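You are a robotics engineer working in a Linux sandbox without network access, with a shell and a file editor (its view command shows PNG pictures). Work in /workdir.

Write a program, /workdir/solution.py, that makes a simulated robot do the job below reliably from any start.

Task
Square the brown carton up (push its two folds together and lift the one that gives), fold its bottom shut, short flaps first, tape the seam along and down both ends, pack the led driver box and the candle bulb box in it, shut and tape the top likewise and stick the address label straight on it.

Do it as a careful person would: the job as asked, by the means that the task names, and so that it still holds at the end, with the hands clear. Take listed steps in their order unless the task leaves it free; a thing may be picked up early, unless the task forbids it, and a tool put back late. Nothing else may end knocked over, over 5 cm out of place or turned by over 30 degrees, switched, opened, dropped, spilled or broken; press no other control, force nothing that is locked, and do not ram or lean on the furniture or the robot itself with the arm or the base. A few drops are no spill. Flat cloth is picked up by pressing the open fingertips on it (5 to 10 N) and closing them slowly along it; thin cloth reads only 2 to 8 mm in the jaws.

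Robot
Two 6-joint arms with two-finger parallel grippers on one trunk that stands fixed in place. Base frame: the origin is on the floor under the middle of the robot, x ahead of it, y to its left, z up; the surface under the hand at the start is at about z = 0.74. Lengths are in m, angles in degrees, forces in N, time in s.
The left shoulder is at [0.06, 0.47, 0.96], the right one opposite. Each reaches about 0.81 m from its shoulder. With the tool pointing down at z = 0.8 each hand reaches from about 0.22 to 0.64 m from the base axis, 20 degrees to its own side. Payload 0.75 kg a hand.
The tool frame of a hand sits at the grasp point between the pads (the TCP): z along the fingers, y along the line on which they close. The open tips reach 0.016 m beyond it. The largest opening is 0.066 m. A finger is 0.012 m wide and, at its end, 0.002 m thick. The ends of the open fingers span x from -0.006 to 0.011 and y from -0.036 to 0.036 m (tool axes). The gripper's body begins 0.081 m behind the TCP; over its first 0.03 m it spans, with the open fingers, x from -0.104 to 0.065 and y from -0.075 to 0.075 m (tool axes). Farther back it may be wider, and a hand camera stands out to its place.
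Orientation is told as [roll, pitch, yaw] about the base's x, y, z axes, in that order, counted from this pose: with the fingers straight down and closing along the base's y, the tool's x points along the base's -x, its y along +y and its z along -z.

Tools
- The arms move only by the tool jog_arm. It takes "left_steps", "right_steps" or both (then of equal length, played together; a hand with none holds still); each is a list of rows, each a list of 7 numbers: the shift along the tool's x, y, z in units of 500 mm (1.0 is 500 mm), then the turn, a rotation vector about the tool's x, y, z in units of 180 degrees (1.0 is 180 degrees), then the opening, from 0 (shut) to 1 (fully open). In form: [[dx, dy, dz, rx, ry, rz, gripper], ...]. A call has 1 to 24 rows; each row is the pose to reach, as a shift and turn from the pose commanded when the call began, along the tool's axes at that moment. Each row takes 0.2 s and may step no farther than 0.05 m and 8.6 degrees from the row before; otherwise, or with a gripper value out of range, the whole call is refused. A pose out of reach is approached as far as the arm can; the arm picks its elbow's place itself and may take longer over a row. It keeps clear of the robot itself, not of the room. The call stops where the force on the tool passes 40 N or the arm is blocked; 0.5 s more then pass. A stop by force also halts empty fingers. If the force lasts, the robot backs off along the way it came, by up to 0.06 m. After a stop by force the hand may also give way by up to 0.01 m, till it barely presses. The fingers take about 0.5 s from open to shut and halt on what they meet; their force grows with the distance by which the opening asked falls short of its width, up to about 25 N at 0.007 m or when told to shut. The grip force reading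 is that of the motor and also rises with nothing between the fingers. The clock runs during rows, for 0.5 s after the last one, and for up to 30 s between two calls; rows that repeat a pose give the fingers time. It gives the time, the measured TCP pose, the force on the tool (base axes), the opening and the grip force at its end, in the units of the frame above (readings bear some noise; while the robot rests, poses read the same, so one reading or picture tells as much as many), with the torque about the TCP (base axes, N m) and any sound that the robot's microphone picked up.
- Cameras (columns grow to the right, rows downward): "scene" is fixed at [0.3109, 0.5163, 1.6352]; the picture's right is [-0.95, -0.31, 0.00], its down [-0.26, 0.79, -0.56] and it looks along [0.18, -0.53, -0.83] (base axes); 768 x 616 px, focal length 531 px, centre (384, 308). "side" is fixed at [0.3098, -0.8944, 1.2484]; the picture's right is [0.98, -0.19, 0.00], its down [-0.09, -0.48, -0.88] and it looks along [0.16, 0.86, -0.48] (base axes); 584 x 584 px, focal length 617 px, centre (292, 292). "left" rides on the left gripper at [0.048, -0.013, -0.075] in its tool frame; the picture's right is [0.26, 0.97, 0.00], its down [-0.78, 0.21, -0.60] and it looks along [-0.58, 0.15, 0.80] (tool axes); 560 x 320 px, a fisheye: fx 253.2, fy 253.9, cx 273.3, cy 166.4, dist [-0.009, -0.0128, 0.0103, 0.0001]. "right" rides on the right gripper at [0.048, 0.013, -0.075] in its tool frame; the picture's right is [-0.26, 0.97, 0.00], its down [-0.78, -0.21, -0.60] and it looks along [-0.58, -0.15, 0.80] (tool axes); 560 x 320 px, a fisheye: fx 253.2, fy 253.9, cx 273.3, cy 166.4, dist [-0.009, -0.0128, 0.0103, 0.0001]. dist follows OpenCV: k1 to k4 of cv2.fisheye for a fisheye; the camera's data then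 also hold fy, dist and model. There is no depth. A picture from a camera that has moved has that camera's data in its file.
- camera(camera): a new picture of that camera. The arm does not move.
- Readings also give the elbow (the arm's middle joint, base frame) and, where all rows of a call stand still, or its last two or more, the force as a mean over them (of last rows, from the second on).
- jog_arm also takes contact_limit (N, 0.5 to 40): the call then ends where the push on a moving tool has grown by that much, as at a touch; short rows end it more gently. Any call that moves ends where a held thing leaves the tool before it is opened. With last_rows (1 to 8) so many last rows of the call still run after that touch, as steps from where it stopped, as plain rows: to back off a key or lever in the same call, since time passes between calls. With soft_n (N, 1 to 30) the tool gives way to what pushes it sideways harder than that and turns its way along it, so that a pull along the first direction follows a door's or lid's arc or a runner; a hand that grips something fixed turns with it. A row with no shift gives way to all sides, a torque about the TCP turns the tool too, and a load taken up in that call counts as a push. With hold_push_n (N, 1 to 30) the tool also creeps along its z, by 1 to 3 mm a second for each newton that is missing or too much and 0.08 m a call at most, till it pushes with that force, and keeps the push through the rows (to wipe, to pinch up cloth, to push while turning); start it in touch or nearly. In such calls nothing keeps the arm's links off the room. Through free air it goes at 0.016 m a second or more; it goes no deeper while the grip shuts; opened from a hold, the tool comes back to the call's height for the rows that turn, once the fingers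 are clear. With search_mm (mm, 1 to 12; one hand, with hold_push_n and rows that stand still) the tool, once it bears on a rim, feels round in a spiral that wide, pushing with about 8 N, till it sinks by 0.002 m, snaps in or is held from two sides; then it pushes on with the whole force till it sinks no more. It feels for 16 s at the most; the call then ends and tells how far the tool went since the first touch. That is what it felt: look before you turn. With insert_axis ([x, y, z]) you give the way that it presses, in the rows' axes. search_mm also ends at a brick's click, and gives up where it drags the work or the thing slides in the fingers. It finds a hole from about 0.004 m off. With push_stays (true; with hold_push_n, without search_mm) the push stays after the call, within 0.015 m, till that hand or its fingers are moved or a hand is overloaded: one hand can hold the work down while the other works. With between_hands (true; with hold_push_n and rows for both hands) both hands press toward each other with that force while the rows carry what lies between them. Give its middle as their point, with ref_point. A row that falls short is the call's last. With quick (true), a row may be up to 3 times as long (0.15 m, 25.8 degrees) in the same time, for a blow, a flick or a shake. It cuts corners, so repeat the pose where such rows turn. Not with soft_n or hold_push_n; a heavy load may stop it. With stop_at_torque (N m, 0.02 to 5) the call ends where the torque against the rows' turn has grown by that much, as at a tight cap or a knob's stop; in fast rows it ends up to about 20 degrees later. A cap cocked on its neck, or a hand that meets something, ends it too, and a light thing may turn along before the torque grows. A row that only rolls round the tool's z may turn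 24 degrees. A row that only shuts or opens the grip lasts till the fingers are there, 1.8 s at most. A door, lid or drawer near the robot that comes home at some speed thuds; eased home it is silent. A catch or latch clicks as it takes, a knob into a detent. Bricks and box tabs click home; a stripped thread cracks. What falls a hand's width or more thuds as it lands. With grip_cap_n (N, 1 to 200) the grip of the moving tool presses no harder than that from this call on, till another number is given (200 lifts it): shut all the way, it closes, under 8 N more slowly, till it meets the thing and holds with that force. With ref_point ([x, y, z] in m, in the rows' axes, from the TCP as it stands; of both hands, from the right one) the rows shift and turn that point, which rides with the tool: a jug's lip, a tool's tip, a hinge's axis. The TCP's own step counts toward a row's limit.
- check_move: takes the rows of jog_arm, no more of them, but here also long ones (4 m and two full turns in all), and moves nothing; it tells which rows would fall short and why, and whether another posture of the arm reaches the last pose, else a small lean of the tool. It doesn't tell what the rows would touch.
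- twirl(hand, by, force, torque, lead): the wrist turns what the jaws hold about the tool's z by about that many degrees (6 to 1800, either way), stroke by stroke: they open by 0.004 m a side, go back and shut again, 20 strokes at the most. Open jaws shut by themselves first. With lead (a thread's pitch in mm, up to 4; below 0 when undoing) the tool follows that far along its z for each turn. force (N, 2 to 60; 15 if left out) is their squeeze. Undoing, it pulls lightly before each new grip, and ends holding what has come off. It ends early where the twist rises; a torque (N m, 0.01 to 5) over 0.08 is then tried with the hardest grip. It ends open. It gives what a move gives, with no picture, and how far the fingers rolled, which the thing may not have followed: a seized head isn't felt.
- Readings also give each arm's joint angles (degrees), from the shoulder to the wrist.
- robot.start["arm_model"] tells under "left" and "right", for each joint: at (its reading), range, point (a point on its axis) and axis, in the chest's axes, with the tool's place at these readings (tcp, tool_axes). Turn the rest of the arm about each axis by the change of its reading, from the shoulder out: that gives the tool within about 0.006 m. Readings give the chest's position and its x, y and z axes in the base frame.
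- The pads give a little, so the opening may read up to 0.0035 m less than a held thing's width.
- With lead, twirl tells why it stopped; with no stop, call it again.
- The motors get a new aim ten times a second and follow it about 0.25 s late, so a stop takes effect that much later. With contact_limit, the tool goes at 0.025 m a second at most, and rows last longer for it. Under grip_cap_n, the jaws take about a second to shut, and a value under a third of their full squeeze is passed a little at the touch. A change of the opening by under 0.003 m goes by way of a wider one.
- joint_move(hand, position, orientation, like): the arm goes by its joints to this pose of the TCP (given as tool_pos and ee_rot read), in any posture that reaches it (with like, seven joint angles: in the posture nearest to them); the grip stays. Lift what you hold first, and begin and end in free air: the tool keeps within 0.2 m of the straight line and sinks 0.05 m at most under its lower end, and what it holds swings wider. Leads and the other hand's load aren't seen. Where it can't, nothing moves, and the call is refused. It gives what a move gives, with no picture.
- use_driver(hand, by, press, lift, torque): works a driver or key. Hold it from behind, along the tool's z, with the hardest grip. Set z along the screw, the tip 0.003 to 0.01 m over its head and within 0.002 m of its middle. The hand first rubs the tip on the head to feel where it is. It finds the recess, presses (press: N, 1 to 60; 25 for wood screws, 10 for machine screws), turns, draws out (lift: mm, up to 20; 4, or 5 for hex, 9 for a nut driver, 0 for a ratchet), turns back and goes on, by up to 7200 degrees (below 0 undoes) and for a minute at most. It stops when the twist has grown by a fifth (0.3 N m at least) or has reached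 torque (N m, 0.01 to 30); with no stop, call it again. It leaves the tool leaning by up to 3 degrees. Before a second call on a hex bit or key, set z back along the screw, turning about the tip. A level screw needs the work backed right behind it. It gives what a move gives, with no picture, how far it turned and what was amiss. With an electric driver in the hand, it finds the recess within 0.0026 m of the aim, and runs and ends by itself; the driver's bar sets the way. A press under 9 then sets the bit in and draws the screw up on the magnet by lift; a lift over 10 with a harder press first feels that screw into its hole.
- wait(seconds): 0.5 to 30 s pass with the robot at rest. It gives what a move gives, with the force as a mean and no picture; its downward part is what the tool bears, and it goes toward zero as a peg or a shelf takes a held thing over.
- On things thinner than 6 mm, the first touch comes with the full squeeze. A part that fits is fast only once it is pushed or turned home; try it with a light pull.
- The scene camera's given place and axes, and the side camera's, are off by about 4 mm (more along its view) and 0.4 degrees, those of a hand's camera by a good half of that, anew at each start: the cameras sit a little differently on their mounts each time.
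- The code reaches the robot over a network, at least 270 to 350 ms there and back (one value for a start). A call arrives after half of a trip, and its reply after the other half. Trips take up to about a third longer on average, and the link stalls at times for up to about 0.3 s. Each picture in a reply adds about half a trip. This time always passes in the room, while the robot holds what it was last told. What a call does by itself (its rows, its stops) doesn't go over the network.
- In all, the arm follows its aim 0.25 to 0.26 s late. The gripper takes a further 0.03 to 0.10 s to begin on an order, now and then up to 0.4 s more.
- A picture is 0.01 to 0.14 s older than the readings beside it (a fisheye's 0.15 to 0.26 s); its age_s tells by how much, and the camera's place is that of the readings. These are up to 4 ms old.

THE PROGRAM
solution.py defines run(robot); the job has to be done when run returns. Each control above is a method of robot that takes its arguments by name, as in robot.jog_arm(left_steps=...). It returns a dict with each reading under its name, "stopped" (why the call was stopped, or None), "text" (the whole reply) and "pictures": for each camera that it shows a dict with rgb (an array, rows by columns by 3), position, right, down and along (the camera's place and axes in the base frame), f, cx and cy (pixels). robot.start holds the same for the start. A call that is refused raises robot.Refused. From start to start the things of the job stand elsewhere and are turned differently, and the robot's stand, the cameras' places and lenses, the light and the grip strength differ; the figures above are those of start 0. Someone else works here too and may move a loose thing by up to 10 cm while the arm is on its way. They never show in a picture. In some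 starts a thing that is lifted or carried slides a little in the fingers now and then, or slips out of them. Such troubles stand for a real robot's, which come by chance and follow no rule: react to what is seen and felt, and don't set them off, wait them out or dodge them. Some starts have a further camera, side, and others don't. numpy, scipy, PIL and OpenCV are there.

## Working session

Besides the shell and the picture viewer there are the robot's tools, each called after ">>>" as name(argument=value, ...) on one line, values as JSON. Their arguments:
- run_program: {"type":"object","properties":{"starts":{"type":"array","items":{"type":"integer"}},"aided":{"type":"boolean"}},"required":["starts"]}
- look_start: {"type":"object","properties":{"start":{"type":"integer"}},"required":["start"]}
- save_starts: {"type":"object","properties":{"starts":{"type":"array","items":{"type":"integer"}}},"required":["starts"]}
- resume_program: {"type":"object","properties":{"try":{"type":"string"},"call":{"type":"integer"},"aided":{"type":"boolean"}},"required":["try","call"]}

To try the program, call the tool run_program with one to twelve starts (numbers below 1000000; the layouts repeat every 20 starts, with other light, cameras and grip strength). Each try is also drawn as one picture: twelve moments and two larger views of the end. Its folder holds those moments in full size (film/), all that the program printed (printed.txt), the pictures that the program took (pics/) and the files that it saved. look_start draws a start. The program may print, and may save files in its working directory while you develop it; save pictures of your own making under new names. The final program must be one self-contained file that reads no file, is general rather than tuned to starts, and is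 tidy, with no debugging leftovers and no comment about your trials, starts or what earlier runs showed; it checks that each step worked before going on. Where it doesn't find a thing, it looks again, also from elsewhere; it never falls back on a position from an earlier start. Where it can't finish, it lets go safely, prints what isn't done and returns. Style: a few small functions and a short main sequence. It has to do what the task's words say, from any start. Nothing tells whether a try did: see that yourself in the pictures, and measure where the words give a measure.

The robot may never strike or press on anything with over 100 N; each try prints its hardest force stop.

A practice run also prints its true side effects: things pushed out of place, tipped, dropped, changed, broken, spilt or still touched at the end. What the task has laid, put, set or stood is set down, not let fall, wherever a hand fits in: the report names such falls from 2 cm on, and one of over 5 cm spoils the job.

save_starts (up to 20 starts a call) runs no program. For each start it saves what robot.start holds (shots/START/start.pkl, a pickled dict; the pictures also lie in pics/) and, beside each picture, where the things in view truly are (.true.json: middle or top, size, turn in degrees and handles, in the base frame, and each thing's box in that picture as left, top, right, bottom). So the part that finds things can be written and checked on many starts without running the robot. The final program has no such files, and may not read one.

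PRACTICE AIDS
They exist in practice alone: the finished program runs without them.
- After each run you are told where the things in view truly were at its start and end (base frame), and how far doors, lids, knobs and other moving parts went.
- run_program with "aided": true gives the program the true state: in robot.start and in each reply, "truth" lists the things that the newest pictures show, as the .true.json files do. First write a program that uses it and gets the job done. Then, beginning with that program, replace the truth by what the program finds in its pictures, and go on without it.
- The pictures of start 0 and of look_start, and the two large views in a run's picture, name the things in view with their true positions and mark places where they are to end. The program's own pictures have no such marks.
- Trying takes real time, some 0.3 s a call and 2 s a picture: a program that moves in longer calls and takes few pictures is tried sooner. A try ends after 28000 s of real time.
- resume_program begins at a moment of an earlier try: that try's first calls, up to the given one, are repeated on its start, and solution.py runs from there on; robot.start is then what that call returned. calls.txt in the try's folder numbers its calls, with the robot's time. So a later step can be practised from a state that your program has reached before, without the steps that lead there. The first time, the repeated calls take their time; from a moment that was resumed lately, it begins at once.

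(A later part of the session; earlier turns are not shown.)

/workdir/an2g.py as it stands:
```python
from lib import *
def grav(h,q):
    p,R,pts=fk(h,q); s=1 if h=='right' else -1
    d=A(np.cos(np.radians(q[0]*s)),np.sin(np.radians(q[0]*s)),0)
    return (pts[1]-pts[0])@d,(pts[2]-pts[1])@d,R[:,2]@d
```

```bash
cd /workdir && cat exp.py && cat vis.py && cat cal2.py && cat last.sh crop.py && ls runs | tail -60
```

```text
def main(robot):
    b=Bot(robot,'/workdir/runs/050_start10/state_127.pkl')
    c,_=upright(b); t=-X; top=c+0.0157*Z
    E=c-0.1037*t+0.0037*Z; print(E); al=74
    b.go(right=gunto(b,E-0.012*t-0.013*Z,t,al,5*t),hold=2); gb(b,'press5'); b.pic('side')
    for F in (7,9):
        b.go(right=gunto(b,E-0.012*t-0.011*Z,t,al,F*t),hold=4); gb(b,f'press{F}'); b.pic('side')
    b.go(right=[gunto(b,E-0.02*t-0.011*Z,t,70),gunto(b,E-0.02*t+0.03*Z,t,62),gunto(b,E+0.04*t+0.03*Z,t,62),gunto(b,E+0.04*t+0.012*Z,t,62)],step=0.008); gb(b,'over'); b.pic('side')
    for F in (1.5,3,4.5,6):
        b.go(right=gunto(b,E+0.04*t+0.012*Z,t,62,-F*Z),hold=3); gb(b,f'top{F}'); b.pic('side')
from lib import *
import cv2
from PIL import Image
class Cam:
    def __init__(s,p):
        s.rgb=np.asarray(p['rgb']); s.p=np.array(p['position'],float)
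        M=np.c_[p['right'],p['down'],p['along']]; U,_,V=np.linalg.svd(M); s.R=U@V
        s.f=A(p['f'],p.get('fy',p['f'])); s.c=A(p['cx'],p['cy']); s.k=np.array(p['dist']) if p.get('model')=='fisheye' else None
    def moved(s,x):
        import copy; c=copy.copy(s); c.p=s.p+x[:3]; c.R=Rot.from_rotvec(x[3:6]).as_matrix()@s.R; return c
    def proj(s,P):
        d=(np.asarray(P)-s.p)@s.R
        if s.k is None: return s.c+s.f*d[...,:2]/np.maximum(d[...,2:],1e-3)-0.5
        r=np.linalg.norm(d[...,:2],axis=-1,keepdims=True)+1e-12; t=np.arctan2(r,d[...,2:]); t2=np.minimum(t*t,2.0)
        return s.c+s.f*d[...,:2]/r*t*(1+t2*(s.k[0]+t2*(s.k[1]+t2*(s.k[2]+t2*s.k[3]))))-0.5
    def ray(s,uv):
        m=(np.asarray(uv,float)+0.5-s.c)/s.f
        if s.k is None: d=np.concatenate([m,np.ones_like(m[...,:1])],-1)
        else:
            r=np.linalg.norm(m,axis=-1,keepdims=True)+1e-12; t=r.copy()
            for _ in range(6): t2=t*t; t=r/(1+t2*(s.k[0]+t2*(s.k[1]+t2*(s.k[2]+t2*s.k[3]))))
            d=np.concatenate([m/r*np.sin(t),np.cos(t)],-1)
        return (d/np.linalg.norm(d,axis=-1,keepdims=True))@s.R.T
    def onz(s,uv,z):
        d=s.ray(uv); return s.p+d*((z-s.p[2])/d[...,2:])
    def rect(s,o,ex,ey,w,h,res,img=None):
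        a,b=np.meshgrid((np.arange(round(w/res))+.5)*res-w/2,h/2-(np.arange(round(h/res))+.5)*res)
        uv=s.proj(o+a[...,None]*ex+b[...,None]*ey).astype(np.float32)
        return cv2.remap(s.rgb if img is None else img,uv[...,0],uv[...,1],cv2.INTER_CUBIC)
def loadpic(f):
    p=json.load(open(f[:-4]+'.json')); p['rgb']=np.array(Image.open(f).convert('RGB')); return p
def tile(ims,cols,name='v/a.png'):
    h=max(i.shape[0] for i in ims); w=max(i.shape[1] for i in ims); n=-(-len(ims)//cols)
    W=np.zeros((h*n,w*cols,3),np.uint8)
    for k,i in enumerate(ims): W[k//cols*h:k//cols*h+i.shape[0],k%cols*w:k%cols*w+i.shape[1]]=i if i.ndim==3 else i[...,None]
    Image.fromarray(W).save(name)
def flat_truth(T):
    c=T['brown carton']; a=np.radians(c['yaw']); u=A(np.cos(a),np.sin(a),0)
    return A(*c['centre'][:2],0.74)+0.07*u,u,np.cross(Z,u)
from scipy.ndimage import map_coordinates, gaussian_filter1d
def seg(a,b,n,m=0.008):
    a,b=A(*a),A(*b); L=np.linalg.norm(b-a); t=np.linspace(m,L-m,max(2,int(L/0.01)))/L
    return a+t[:,None]*(b-a),np.tile(A(*n),(len(t),1))
def flat_edges():
    E=[]
    for s in (1,-1):
        E+=[seg((-.167,s*.1185,.007),(-.032,s*.1185,.012),(0,s,0)),seg((-.026,s*.1212,.0125),(.168,s*.1212,.0125),(0,s,0)),
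            seg((-.167,s*.05,.007),(-.167,s*.1185,.007),(-1,0,0)),seg((.168,s*.05,.0125),(.168,s*.121,.0125),(1,0,0)),
            seg((-.032,s*.05,.012),(-.032,s*.1185,.012),(1,0,0)),seg((-.026,s*.05,.0125),(-.026,s*.121,.0125),(-1,0,0))]
    E+=[seg((-.171,-.047,.007),(-.171,.047,.007),(-1,0,0)),seg((.171,-.047,.0125),(.171,.047,.0125),(1,0,0))]
    return np.vstack([e[0] for e in E]),np.vstack([e[1] for e in E])
def find_edges(cam,F,P,T,N,rng,valid=None,thr=4):
    uv=cam.proj(P); t=cam.proj(P+T*1e-3)-uv; n=t[:,::-1]*[1,-1]; n/=np.linalg.norm(n,axis=1,keepdims=True)+1e-12
    n*=np.sign(((cam.proj(P+N*1e-3)-uv)*n).sum(1))[:,None]
    s=np.arange(-rng-2,rng+2.01,0.5); Q=uv[:,None]+s[None,:,None]*n[:,None]
    pr=map_coordinates(F,[Q[...,1],Q[...,0]],order=1,mode='nearest')
    g=-gaussian_filter1d(pr,1.6,axis=1,order=1)*2
    ok=map_coordinates(np.ones(F.shape,np.float32) if valid is None else valid.astype(np.float32),[Q[...,1],Q[...,0]],order=0,cval=0)>0.5
    g=g*ok; g[:,:4]=0; g[:,-4:]=0
    k=np.clip((g*(1-0.5*(s/(rng+2))**2)).argmax(1),1,len(s)-2); i=np.arange(len(P))
    a,b,c=g[i,k-1],g[i,k],g[i,k+1]; d=s[k]+0.5*np.clip(0.5*(a-c)/np.minimum(a-2*b+c,-1e-6),-1,1)
    return uv+d[:,None]*n,n,(b>thr)&(a>0)&(c>0)
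from vis import *
from an2g import grav
def variants(name):
    return name
for run in sys.argv[1:]:
    C=pickle.load(open(f'runs/{run}/C.pkl','rb'))
    for h in ('left','right'):
        S=[c for c in C if c[0]==h and c[8]<0.3]
        Q=[ik(h,*c[5],flip=c[6][4]<0) for c in S]; cams=[Cam(c[13]) for c in S]
        mp=np.mean([c[5][1].T@(c[3]-c[5][0]) for c in S],0); mR=Rot.from_matrix([c[5][1].T@c[4] for c in S]).mean().as_matrix()
        print(run,h,len(S),'mount',mp)
        def pose(x,i,use):
            q=Q[i]; g=grav(h,q); dq=x[:6].copy()
            p,R,_=fk(h,q+dq)
            if 'tool' in use: p=p+R@x[6:9]*1e-3; R=R@Rot.from_rotvec(np.radians(x[9:12])).as_matrix()
            if 'base' in use: Rb=Rot.from_rotvec(np.radians(x[15:18])).as_matrix(); sh=A(.06,.47 if h=='left' else -.47,.96); p=sh+Rb@(p-sh)+x[12:15]*1e-3; R=Rb@R
            if 'tcprot' in use: R=Rot.from_rotvec(np.radians(x[18:21])).as_matrix()@R
            if 'grav' in use: R=Rot.from_rotvec(np.radians(x[21])*np.cross(R[:,2],-Z)).as_matrix()@R; p=p+Z*1e-3*(x[22]*(g[0]+g[1]-0.4))
            if 'shift' in use: p=p+x[12:15]*1e-3
            return p,R
        for use in (('j',),('j','tool'),('j','tool','base'),('tcprot','shift'),('tcprot','shift','tool'),('tcprot','shift','tool','grav'),('j','tcprot','shift','tool','grav')):
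            def res(x):
                r=[]
                if 'j' not in use: x=np.r_[np.zeros(6),x[6:]]
                for i,c in enumerate(S):
                    p,R=pose(x,i,use); cam=cams[i]; cam.p=p+R@mp; cam.R=R@mR
                    r.append(((cam.proj(c[10])-c[11])*c[12]).sum(1))
                return np.concatenate(r)
            x=least_squares(lambda x:np.r_[res(x),0.3*x],np.zeros(23),loss='soft_l1').x
            ep=[];er=[]
            for i,c in enumerate(S):
                p,R=pose(x,i,use); Rt=c[2]@mR.T; pt=c[1]-Rt@mp
                ep.append((pt-p)*1000); er.append(np.degrees(Rot.from_matrix(Rt@R.T).as_rotvec()))
            print('  ',use,'px %.2f'%np.median(abs(res(x))),'mm',np.round(np.std(ep,0),1),'deg',np.round(np.std(er,0),2),[round(float(v),1) for v in x if abs(v)>1e-3])
#!/bin/bash
# last.sh [cols scale]: print the newest log, montage of the pictures the program took
R=$(ls -d runs/* | sort -V | tail -1); echo $R; cut -c1-230 $R/log.txt | tail -${N:-60}
F=$(ls $R/pics/*.png | grep -v /000_ | tail -${K:-6}); echo $F | sed "s#$R/pics/##g"
[ -n "$F" ] && python3 mont.py v/a.png ${1:-2} ${2:-1} $F
import sys,glob,cv2,numpy as np
x0,y0,x1,y1,k,s=*map(int,sys.argv[1:6]),float(sys.argv[6])
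R=sorted(glob.glob('runs/*'))[-1]; F=[f for f in sorted(glob.glob(R+'/pics/*'+(sys.argv[7] if len(sys.argv)>7 else '')+'.png')) if '/000_' not in f][-k:]
cv2.imwrite('v/a.png',np.hstack([cv2.resize(cv2.imread(f)[y0:y1,x0:x1],None,fx=s,fy=s,interpolation=cv2.INTER_CUBIC) for f in F]))
002_start4
003_start11
004_start12
005_start12
005_start4
006_start10
006_start11
007_start10
008_start10
009_start10
010_start10
011_start10
012_start10
013_start10
014_start10
015_start10
016_start10
017_start10
018_start10
019_start10
020_start10
021_start10
022_start10
023_start10
024_start10
025_start10
026_start10
027_start10
028_start10
029_start10
030_start10
031_start10
032_start10
033_start10
034_start10
035_start10
036_start10
037_start10
038_start10
039_start10
040_start10
041_start10
042_start10
043_start10
044_start10
045_start10
046_start10
047_start10
048_start10
049_start10
050_start10
051_start10
```

```bash
cd /workdir && python3 -c "
import json
d=json.load(open('shots/10/pics/000_scene.true.json'))
print(d.keys())
for t in d['things']: print({k:v for k,v in t.items() if k!='box'})
" | cut -c1-330; cat cal1.py | head -70; cat an12.py | head -60
```

```text
dict_keys(['time_s', 'things'])
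{'name': 'brown carton', 'centre': [0.378, 0.083, 0.742], 'size': [0.2, 0.101, 0.004], 'yaw': 9.0, 'tilt': 0, 'foot_top_z': [0.74, 0.743]}
{'name': 'led driver box', 'centre': [0.314, -0.302, 0.76], 'size': [0.135, 0.05, 0.04], 'yaw': 55.0, 'tilt': 0, 'foot_top_z': [0.74, 0.78]}
{'name': 'brown carton inside', 'top': [0.385, 0.039, 0.813], 'size': [0.188, 0.128], 'yaw': 9.0}
{'name': 'candle bulb box', 'centre': [0.453, -0.313, 0.76], 'size': [0.135, 0.05, 0.04], 'yaw': 69.0, 'tilt': 0, 'foot_top_z': [0.74, 0.78]}
{'name': 'address label', 'centre': [0.622, -0.304, 0.815], 'size': [0.076, 0.114, 0.0], 'yaw': -84.0, 'tilt': 0, 'foot_top_z': [0.814, 0.816]}
{'name': 'brown carton left bottom flap', 'centre': [0.362, -0.003, 0.748], 'handles': [[0.388, -0.026, 0.749]], 'moves': 'turns', 'axis': [0.99, 0.16, 0.03], 'pivot': [0.356, 0.032, 0.748], 'now': 0.0, 'shut_open': [90.0, 0.0]}
{'name': 'brown carton left wall', 'centre': [0.348, 0.078, 0.748], 'moves': 'turns', 'axis': [0.16, -0.99, 0.0], 'pivot': [0.417, 0.09, 0.749], 'now': 2.0, 'shut_open': [90.0, 0.0]}
{'name': 'brown carton front bottom flap', 'centre': [0.392, -0.002, 0.742], 'handles': [[0.365, -0.034, 0.742]], 'moves': 'turns', 'axis': [-0.99, -0.16, 0.0], 'pivot': [0.386, 0.033, 0.742], 'now': 0.0, 'shut_open': [90.0, 0.0]}
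{'name': 'brown carton left top flap', 'centre': [0.335, 0.16, 0.748], 'handles': [[0.33, 0.186, 0.748]], 'moves': 'turns', 'axis': [-0.99, -0.16, -0.03], 'pivot': [0.341, 0.124, 0.748], 'now': 0.0, 'shut_open': [90.0, 0.0]}
{'name': 'brown carton front top flap', 'centre': [0.364, 0.168, 0.742], 'handles': [[0.359, 0.195, 0.742]], 'moves': 'turns', 'axis': [0.99, 0.16, 0.0], 'pivot': [0.37, 0.133, 0.742], 'now': 0.0, 'shut_open': [90.0, 0.0]}
{'name': 'label feeder', 'centre': [0.648, -0.301, 0.777], 'size': [0.12, 0.118, 0.075], 'yaw': -84.0, 'tilt': 0, 'foot_top_z': [0.74, 0.815]}
{'name': 'brown carton back wall', 'centre': [0.516, 0.106, 0.751], 'moves': 'turns', 'axis': [0.16, -0.99, 0.0], 'pivot': [0.615, 0.123, 0.749], 'now': 178.0, 'shut_open': [90.0, 0.0]}
{'name': 'brown carton back bottom flap', 'centre': [0.53, 0.021, 0.751], 'handles': [[0.567, -0.001, 0.751]], 'moves': 'turns', 'axis': [0.99, 0.16, 0.0], 'pivot': [0.524, 0.056, 0.751], 'now': 0.0, 'shut_open': [90.0, 0.0]}
{'name': 'brown carton back top flap', 'centre': [0.502, 0.191, 0.751], 'handles': [[0.497, 0.218, 0.751]], 'moves': 'turns', 'axis': [-0.99, -0.16, 0.0], 'pivot': [0.508, 0.156, 0.751], 'now': 0.0, 'shut_open': [90.0, 0.0]}
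{'name': 'brown carton right bottom flap', 'centre': [0.559, 0.03, 0.744], 'handles': [[0.542, -0.001, 0.743]], 'moves': 'turns', 'axis': [-0.99, -0.16, -0.03], 'pivot': [0.553, 0.065, 0.744], 'now': -0.0, 'shut_open': [90.0, 0.0]}
{'name': 'brown carton right top flap', 'centre': [0.532, 0.192, 0.744], 'handles': [[0.528, 0.219, 0.744]], 'moves': 'turns', 'axis': [0.99, 0.16, 0.03], 'pivot': [0.538, 0.157, 0.744], 'now': -0.0, 'shut_open': [90.0, 0.0]}
from vis import *
from scipy.optimize import minimize
out={}
for run in sys.argv[1:]:
    D,T=pickle.load(open(f'runs/{run}/D.pkl','rb')); o,u,v=flat_truth(T); B=np.c_[u,v,Z]
    P,N=flat_edges(); P=o+P@B.T; N=N@B.T; Tn=np.cross(Z,N)
    masks={}
    for h in ('left','right'):
        m=np.max([d[1]['rgb'].max(2) for d in D if d[0]==h],0)>125
        masks[h]=cv2.erode(cv2.morphologyEx(m.astype(np.uint8),cv2.MORPH_OPEN,np.ones((5,5))),np.ones((7,7)))>0
    res=[];ims=[]
    for h,pic,m,q,qp in D:
        c=Cam(pic); F=c.rgb[...,0].astype(np.float32); x=np.zeros(6)
        card=cv2.GaussianBlur(((F>c.rgb[...,1]*1.0)&(F>c.rgb[...,2]*1.1)&(F>90)).astype(np.float32),(0,0),2)*200
        for rng in (30,20,12,6,4,2,2):
            e,n,ok=find_edges(c.moved(x),card if rng>6 else F,P,Tn,N,rng,masks.get(h))
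            x=least_squares(lambda x:np.r_[((c.moved(x).proj(P[ok])-e[ok])*n[ok]).sum(1),x[:3]/0.03,x[3:]/0.1],x,loss='soft_l1' if rng>6 else 'cauchy',f_scale=max(rng/8,0.5)).x
        r=((c.moved(x).proj(P[ok])-e[ok])*n[ok]).sum(1)
        res.append((h,c.moved(x).p,c.moved(x).R,c.p,c.R,m,q,qp,np.median(abs(r)),ok.sum(),P[ok],e[ok],n[ok],pic))
        if len(res)%4==1: print(h,ok.sum(),'%.2f'%np.median(abs(r)),np.round(x[:3]*1000,1),np.round(np.degrees(x[3:]),1),None if m is None else np.round(np.degrees(m[1].T@x[3:]),1))
    pickle.dump(res,open(f'runs/{run}/C.pkl','wb'))
    tile([masks[h].astype(np.uint8)*255 for h in masks],2,'v/b.png')
from lib import *
import glob,cv2
tiles=[]
for s in range(20):
    T={}
    for f in glob.glob(f'shots/{s}/pics/*.true.json'):
        for t in json.load(open(f))['things']: T[t['name']]=t
    S=400; im=np.full((int(0.75*S),int(1.2*S),3),255,np.uint8)
    px=lambda p:(int((0.5-p[1])*S),int((0.92-p[0])*S))
    for x in(0.2,0.4,0.6,0.8): cv2.line(im,px((x,0.5)),px((x,-0.7)),(220,220,220))
    for y in(0.4,0.2,0,-0.2,-0.4,-0.6): cv2.line(im,px((0.17,y)),px((0.92,y)),(220,220,220) if y else (150,150,150))
    def box(c,yaw,L,W,col,th=1):
        R=rot(Z,yaw); P=[px(A(*c[:2],0)+R@A(a*L/2,b*W/2,0)) for a,b in((1,1),(1,-1),(-1,-1),(-1,1))]
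        cv2.polylines(im,[np.array(P)],True,col,th); return R
    for n,t in T.items():
        if n=='brown carton':
            R=rot(Z,t['yaw']); o=A(*t['centre'])+0.07*R[:,0]; box(o,t['yaw'],0.342,0.242,(40,100,170),2); cv2.arrowedLine(im,px(o),px(o+0.1*R[:,0]),(40,100,170))
        elif 'size' in t and 'centre' in t and 'carton ' not in n.replace('carton leaflet',''):
            col={'led driver box':(255,0,0),'candle bulb box':(0,200,220),'label feeder':(0,0,0),'address label':(0,0,255),'blue tape gun':(200,0,200),'carton leaflet':(0,160,0)}.get(n,(160,160,160))
            box(t['centre'],t['yaw'],*t['size'][:2],col,1 if col==(160,160,160) else 2)
    cv2.putText(im,str(s),(3,18),0,0.6,(0,0,0),2); cv2.rectangle(im,(0,0),(im.shape[1]-1,im.shape[0]-1),(0,0,0)); tiles.append(im)
cv2.imwrite('v/a.png',np.vstack([np.hstack(tiles[i*4:i*4+4]) for i in range(5)]))
```

View /workdir/start0/pics/000_scene.png

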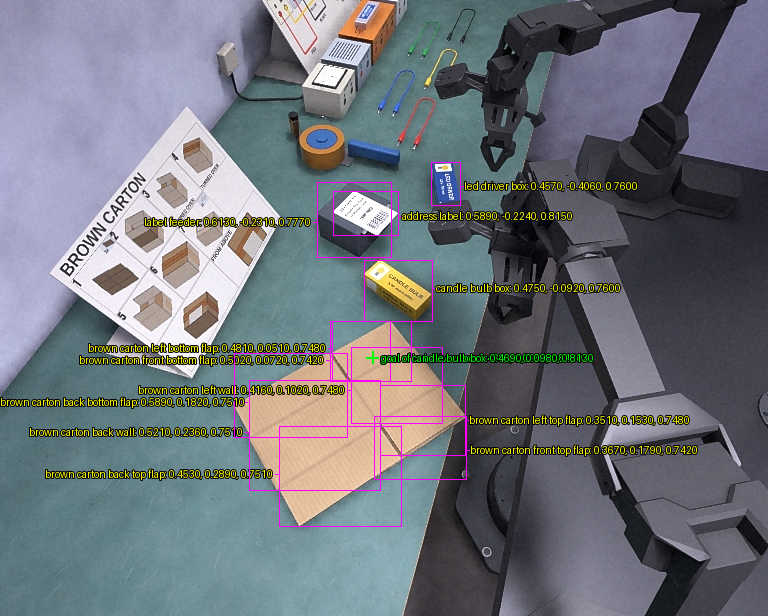

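```bash
cd /workdir && ls runs/047_start10 | head -20; for r in 027 032 033; do echo == $r; cut -c1-220 runs/${r}_start10/log.txt | head -30; done
```

```text
calls.txt
film
film.png
log.txt
pics
printed.txt
solution.py
state_147.pkl
state_148.pkl
state_149.pkl
state_150.pkl
state_151.pkl
state_152.pkl
state_153.pkl
state_154.pkl
state_155.pkl
state_156.pkl
state_157.pkl
state_158.pkl
state_159.pkl
== 027
[46] L[437 221 745] e[6 1 2] F[1 1 -1] R[440 16 886] e[3 -2 2] F[0 0 -4] c[438 116 744] y-88 t1 lw93 rw93
[47] th85 L[437 221 745] e[6 1 2] F[0 1 0] R[440 -3 883] e[2 -4 0] F[8 6 -4] c[437 116 743] y-89 t1 lw85 rw85
[48] th80 L[437 221 745] e[6 1 2] F[1 1 -1] R[441 -16 881] e[3 -4 0] F[9 6 -3] c[436 116 743] y-89 t1 lw79 rw79
[49] th75 L[437 221 745] e[6 1 2] F[1 1 -3] R[441 -28 878] e[2 -3 0] F[8 5 -4] c[436 116 743] y-89 t1 lw74 rw74
[50] th70 L[437 221 745] e[6 1 2] F[1 1 -2] R[441 -41 873] e[2 -3 -1] F[8 5 -3] c[436 116 743] y-89 t1 lw68 rw68
[51] th65 L[437 220 745] e[6 0 2] F[1 2 -1] R[440 -52 868] e[0 -3 0] F[9 4 -5] c[436 116 743] y-89 t1 lw63 rw63
[52] th60 L[437 220 745] e[6 0 2] F[1 1 -1] R[440 -63 861] e[0 -2 0] F[8 4 -4] c[436 116 743] y-89 t0 lw58 rw58
[53] th55 L[437 220 746] e[6 0 3] F[1 1 -1] R[441 -73 855] e[0 -1 2] F[3 2 0] c[436 116 742] y-89 t0 lw53 rw53
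[54] th50 L[437 219 746] e[6 -1 3] F[0 1 0] R[442 -84 843] e[1 -2 0] F[0 0 3] c[436 116 742] y-89 t0 lw47 rw47
[55] th45 L[437 219 746] e[6 -1 3] F[0 1 -1] R[441 -92 834] e[0 -1 1] F[2 1 3] c[436 116 742] y-89 t0 lw42 rw42
[56] th40 L[437 219 746] e[6 -1 3] F[1 0 -1] R[441 -99 825] e[0 -1 2] F[2 1 3] c[436 116 742] y-89 t0 lw37 rw37
[57] L[437 219 746] e[6 -1 3] F[1 0 0] R[442 -138 824] e[-1 0 1] F[6 3 -4] c[436 116 742] y-89 t0 lw37 rw37
[58] L[436 219 746] e[6 -1 3] F[0 0 0] R[441 -138 825] e[-2 0 2] F[4 2 -3] c[436 116 743] y-89 t0 lw37 rw37
== 032
[ 25.9535  39.9773 101.3279  87.9994  51.7819 -43.8259]
[59] ready L[436 219 746] e[6 -1 3] F[0 1 0] R[439 -88 818] e[-1 3 1] F[-5 -4 3] c[436 116 742] y-89 t0 lw37 rw37
[60] up L[438 221 746] e[7 1 3] F[1 1 -1] R[434 28 883] e[-4 3 3] F[-7 -9 1] c[436 116 746] y-89 t1 lw92 rw92
[61] pressed L[438 221 746] e[7 1 3] F[0 1 -4] R[436 29 878] e[-2 4 3] F[-2 -4 15] c[436 116 743] y-89 t1 lw93 rw93
[62] left off L[429 310 944] e[0 0 2] F[-1 0 -4] R[436 29 878] e[-2 4 3] F[-3 -4 16] c[436 116 742] y-89 t0 lw93 rw93
[64] left on L[434 146 888] e[-1 0 1] F[-3 2 19] R[436 29 878] e[-2 4 2] F[-1 -3 14] c[436 116 742] y-89 t0 lw93 rw93
[66] right off L[434 145 889] e[-1 -1 1] F[-2 1 19] R[440 -78 925] e[1 -2 -1] F[8 6 -1] c[436 116 742] y-89 t0 lw92 rw92
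[67] 110 L[433 198 876] e[-1 4 -3] F[5 -4 6] R[439 -78 924] e[0 -3 -1] F[8 6 -1] c[436 116 742] y-89 t0 lw115 rw115
[68] 130 L[433 239 850] e[-1 3 -5] F[9 -6 0] R[439 -78 925] e[0 -3 0] F[7 6 -1] c[436 116 744] y-89 t1 lw134 rw134
[69] 150 L[431 271 812] e[-2 4 -6] F[2 -1 3] R[438 -78 925] e[-1 -3 0] F[7 5 -2] c[438 109 819] y-88 t50 lw128 rw128
[70] 170 L[431 288 768] e[-1 4 -4] F[3 -1 4] R[438 -78 926] e[-1 -3 0] F[7 3 -2] c[428 90 822] y-95 t53 lw127 rw127
[71] 150 L[433 269 816] e[0 1 -2] F[0 1 -5] R[438 -78 926] e[-1 -3 1] F[5 4 -2] c[428 83 819] y-95 t51 lw109 rw109
[72] 130 L[433 237 854] e[-1 1 0] F[-2 0 -3] R[438 -78 926] e[-1 -3 1] F[5 3 0] c[426 57 788] y-95 t28 lw107 rw107
[73] 110 L[434 196 878] e[-1 2 -1] F[-8 6 2] R[438 -78 927] e[-2 -3 1] F[5 3 -1] c[422 44 753] y-97 t7 lw107 rw107
[74] 90 L[432 144 889] e[-3 -2 2] F[-9 7 4] R[438 -78 927] e[-2 -3 2] F[4 3 -1] c[423 44 742] y-100 t0 lw91 rw91
[75] off L[435 145 919] e[0 -1 1] F[1 -1 -5] R[438 -78 927] e[-1 -3 2] F[4 1 -1] c[423 44 742] y-100 t0 lw83 rw83
[76] L[437 144 925] e[1 -2 8] F[4 -2 -2] R[437 -78 929] e[-2 -3 4] F[2 1 -1] c[423 44 742] y-100 t0 lw83 rw83
== 033
[[ 0.0984  0.9852  0.1405]
 [ 0.5651 -0.1715  0.807 ]
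 [ 0.8192  0.     -0.5736]]
{'left': array([14.9707, 25.6625, 98.3698, 61.9558, 67.5876, 63.2394]), 'right': array([ 31.1534,  14.4274, 117.1225,  83.3011,  38.4752,  65.1436])}
[81] held L[449 146 815] e[9 7 2] F[-7 16 5] R[410 -70 815] e[7 -4 2] F[-7 -17 3] c[429 48 742] y-100 t0 lw83 rw83
[82] lifted L[434 138 895] e[4 4 0] F[9 8 -6] R[434 -77 898] e[4 -3 3] F[-7 -13 3] c[431 39 825] y-90 t1 lw83 rw83
[83] rolled L[432 135 895] e[2 1 0] F[6 6 -7] R[434 -75 897] e[4 -1 2] F[7 -5 -6] c[362 32 899] y-91 t90 lw90 rw90
{'left': array([ 18.0112,  39.5226, 109.9876, 105.6516,  80.9739, 119.2468]), 'right': array([ 25.9798,  41.783 , 104.3238, 112.0231,  75.8607, 121.1283])}
[84] down L[433 136 862] e[2 2 1] F[-6 11 3] R[435 -75 865] e[5 -1 4] F[-5 -11 5] c[363 31 867] y-91 t90 lw90 rw90
[86] free L[431 190 981] e[1 0 0] F[0 -1 -4] R[429 -130 982] e[-1 0 1] F[2 0 -4] c[362 32 861] y-91 t90 lw89 rw89
```

```bash
cd /workdir && cat an14.py | head -50; head -c 600 runs/047_start10/calls.txt; python3 an12.py
```

```text
from vis import *
import glob
st=pickle.load(open('runs/047_start10/state_158.pkl','rb')); L=st['last']
q=np.delete(np.array(L['left_joint angles']),2)+st['dq']['left']; p,R,_=fk('left',q)
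cam=Cam(loadpic(sorted(glob.glob('runs/047_start10/pics/*side.png'))[-1])); ims=[]
im=cam.rect(p-0.05*R[:,2],R[:,1],-R[:,2],0.2,0.16,0.0003)
for k in range(-8,9,2):
    x=int((0.1+k*0.01)/0.0003); cv2.line(im,(x,0),(x,im.shape[0]),(255,255,0) if k==0 else (0,255,255),1)
for k in range(0,14,2):
    y=int((0.08+0.066-k*0.01)/0.0003); cv2.line(im,(0,y),(im.shape[1],y),(0,255,255),1); cv2.putText(im,str(k*10),(2,y-2),0,0.45,(255,0,0),1)
im=(255*(im/255.)**0.6).astype(np.uint8); tile([im],1); print(L['left_grip_width'],R.round(2),unit(p-cam.p)@R)
1 1.3 s joint_move
2 3.0 s joint_move
3 4.2 s jog_arm
4 5.6 s jog_arm
5 8.5 s jog_arm
6 9.5 s jog_arm
7 10.8 s jog_arm
8 13.4 s jog_arm
9 18.5 s jog_arm
10 20.0 s jog_arm
11 22.4 s jog_arm
12 23.8 s jog_arm
13 25.2 s jog_arm
14 26.2 s jog_arm
15 27.5 s jog_arm
16 30.2 s jog_arm
17 32.8 s jog_arm
18 34.4 s jog_arm
19 37.6 s jog_arm
20 39.7 s jog_arm
21 41.1 s jog_arm
22 44.5 s jog_arm
23 46.2 s jog_arm
24 47.6 s jog_arm
25 50.8 s jog_arm
26 52.5 s jog_arm
27 53.9 s jog_arm
28 56.1 s jog_arm
29 57.6 s jog_arm
30 61.2 s jog_arm
31 62.4 s jog_arm
32 63.6 s jog_arm
33 65.9 s joint_move
34 68.5 s jo
```

View /workdir/v/a.png

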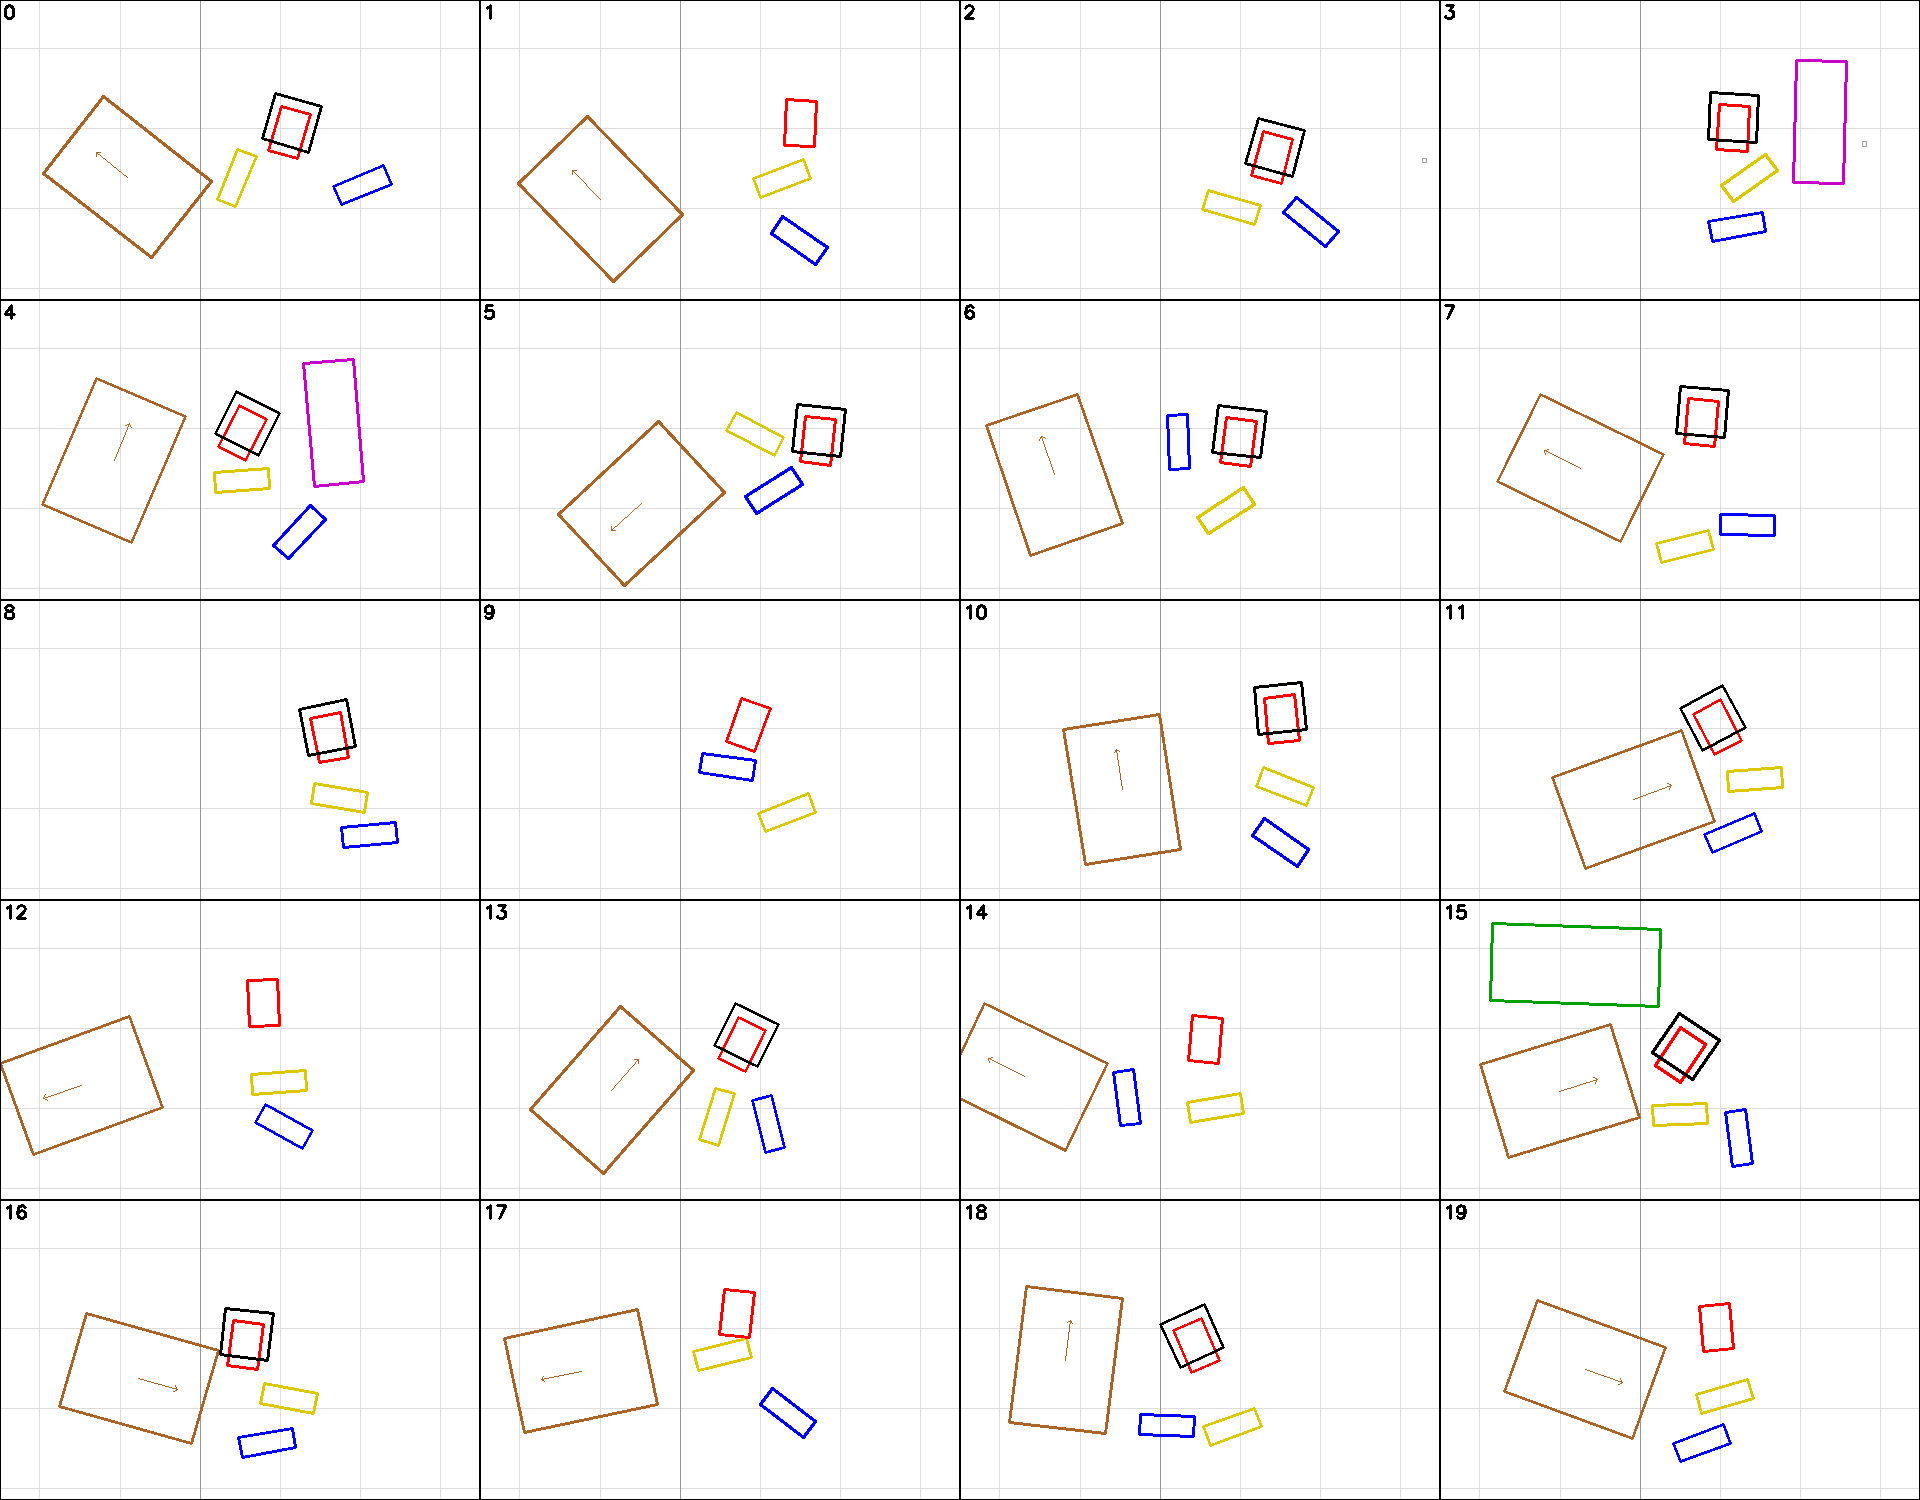

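```bash
cd /workdir && for r in 026 025 024 ; do echo == $r; cut -c1-200 runs/${r}_start10/log.txt | head -18; done; ls runs/011_start10/state* | wc -l
```

```text
== 026
[41] th20 L[435 222 745] e[5 2 2] F[-6 12 0] R[444 -118 786] e[2 -3 1] F[8 -6 -4] c[436 120 747] y-88 t2 lw12 rw12
[42] th40 L[439 225 745] e[8 5 2] F[-2 8 0] R[449 -97 831] e[8 -6 4] F[2 -6 -3] c[439 123 748] y-88 t3 lw30 rw30
[43] th60 L[437 222 745] e[6 2 2] F[-2 6 -1] R[445 -53 866] e[5 0 10] F[-6 -9 6] c[437 118 743] y-88 t1 lw62 rw62
[44] th80 L[436 222 745] e[6 2 2] F[-2 5 -2] R[443 -5 883] e[4 3 14] F[-4 -8 8] c[437 118 743] y-88 t1 lw84 rw84
[45] th90 L[437 222 745] e[6 2 2] F[-2 5 0] R[441 18 885] e[3 4 13] F[-5 -8 8] c[437 117 744] y-88 t1 lw93 rw93
[46] th95 L[442 227 746] e[11 7 3] F[2 8 -1] R[443 25 884] e[5 1 12] F[-8 -13 9] c[439 117 744] y-89 t1 lw97 rw97
[48] th80 L[436 221 745] e[5 1 2] F[-3 2 0] R[442 -9 883] e[3 0 14] F[6 4 3] c[437 116 743] y-88 t1 lw82 rw82
[49] th70 L[437 220 746] e[6 0 3] F[0 2 -1] R[443 -31 876] e[4 -1 14] F[4 1 6] c[437 116 743] y-89 t0 lw73 rw73
[50] th60 L[437 220 746] e[6 0 3] F[1 3 0] R[444 -52 867] e[4 -2 15] F[3 -2 8] c[438 116 742] y-89 t0 lw63 rw63
[51] th50 L[439 223 745] e[8 3 2] F[0 4 0] R[449 -74 850] e[8 -6 12] F[2 -4 6] c[440 119 742] y-88 t0 lw51 rw51
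[52] th35 L[440 225 745] e[9 5 2] F[2 3 0] R[451 -101 813] e[9 -11 2] F[2 -4 6] c[442 122 742] y-88 t0 lw31 rw31
[53] L[441 225 745] e[10 6 2] F[0 4 -1] R[450 -102 810] e[8 -13 -1] F[-1 -5 5] c[442 123 742] y-88 t0 lw30 rw30
== 025
[36] table L[434 228 743] e[3 0 2] F[-6 2 4] R[446 -131 747] e[3 1 4] F[-6 -3 4] c[434 119 742] y-88 t0 lw2 rw2
[37] touch L[434 221 745] e[4 1 2] F[-4 6 1] R[447 -124 747] e[4 0 3] F[-6 -8 2] c[435 119 742] y-88 t0 lw2 rw2
[38] a3 F5 L[434 221 745] e[4 1 2] F[-1 6 0] R[446 -124 763] e[4 0 2] F[7 -1 -5] c[436 119 747] y-88 t3 lw2 rw2
[39] a3 F9 L[435 220 746] e[4 0 2] F[-4 10 0] R[444 -124 763] e[2 -1 2] F[3 -8 -4] c[436 118 745] y-88 t1 lw5 rw5
[40] a3 F12 L[435 220 746] e[4 0 3] F[-4 13 0] R[444 -123 764] e[2 0 3] F[4 -11 -3] c[436 118 743] y-88 t0 lw9 rw9
[41] a3 F15 L[436 219 747] e[5 -1 4] F[-2 17 -1] R[445 -124 764] e[2 0 3] F[5 -13 -4] c[436 118 743] y-88 t1 lw10 rw10
[42] a3 F18 L[435 219 747] e[5 -1 4] F[-4 20 0] R[445 -123 765] e[3 0 4] F[9 -14 -2] c[436 118 743] y-88 t1 lw10 rw10
== 024
[47] a6 L[446 218 744] e[14 19 3] F[-7 14 11] R[455 -127 775] e[13 -22 -3] F[0 -9 -5] c[447 116 749] y-88 t4 lw2 rw2
[48] a10 L[436 199 744] e[4 0 3] F[-5 3 5] R[438 -98 803] e[-4 4 3] F[1 1 -4] c[443 97 742] y-85 t0 lw2 rw2
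[49] a14 L[436 198 745] e[5 -1 4] F[-5 2 5] R[442 -97 825] e[0 1 2] F[1 1 -5] c[443 97 742] y-85 t0 lw2 rw2
[50] a18 L[436 198 745] e[5 -1 4] F[-4 2 5] R[440 -90 846] e[-1 1 1] F[2 2 -5] c[443 96 742] y-85 t0 lw2 rw2
[51] a22 L[436 198 745] e[5 -1 4] F[-4 3 4] R[439 -82 868] e[-2 1 1] F[-2 -2 -2] c[443 96 742] y-85 t0 lw2 rw2
[52] a26 L[436 198 745] e[5 -1 4] F[-4 2 5] R[440 -73 889] e[-1 0 2] F[-9 -10 -2] c[443 96 742] y-85 t0 lw2 rw2
[53] d0.01 L[437 198 744] e[5 -1 3] F[-3 2 5] R[439 -64 885] e[-1 1 2] F[-9 -10 -1] c[443 96 742] y-85 t0 lw2 rw2
[54] d0.02 L[437 198 744] e[5 -1 3] F[-4 1 4] R[440 -56 880] e[0 0 2] F[-10 -12 -2] c[443 96 742] y-85 t0 lw2 rw2
[55] d0.03 L[437 198 744] e[6 -1 3] F[-3 2 5] R[438 -46 877] e[-1 1 3] F[-7 -9 -1] c[443 96 742] y-85 t0 lw2 rw2
[56] d0.04 L[437 198 744] e[6 -1 3] F[-3 2 5] R[437 -37 872] e[-2 1 2] F[-10 -11 -1] c[443 96 742] y-85 t0 lw2 rw2
48
```

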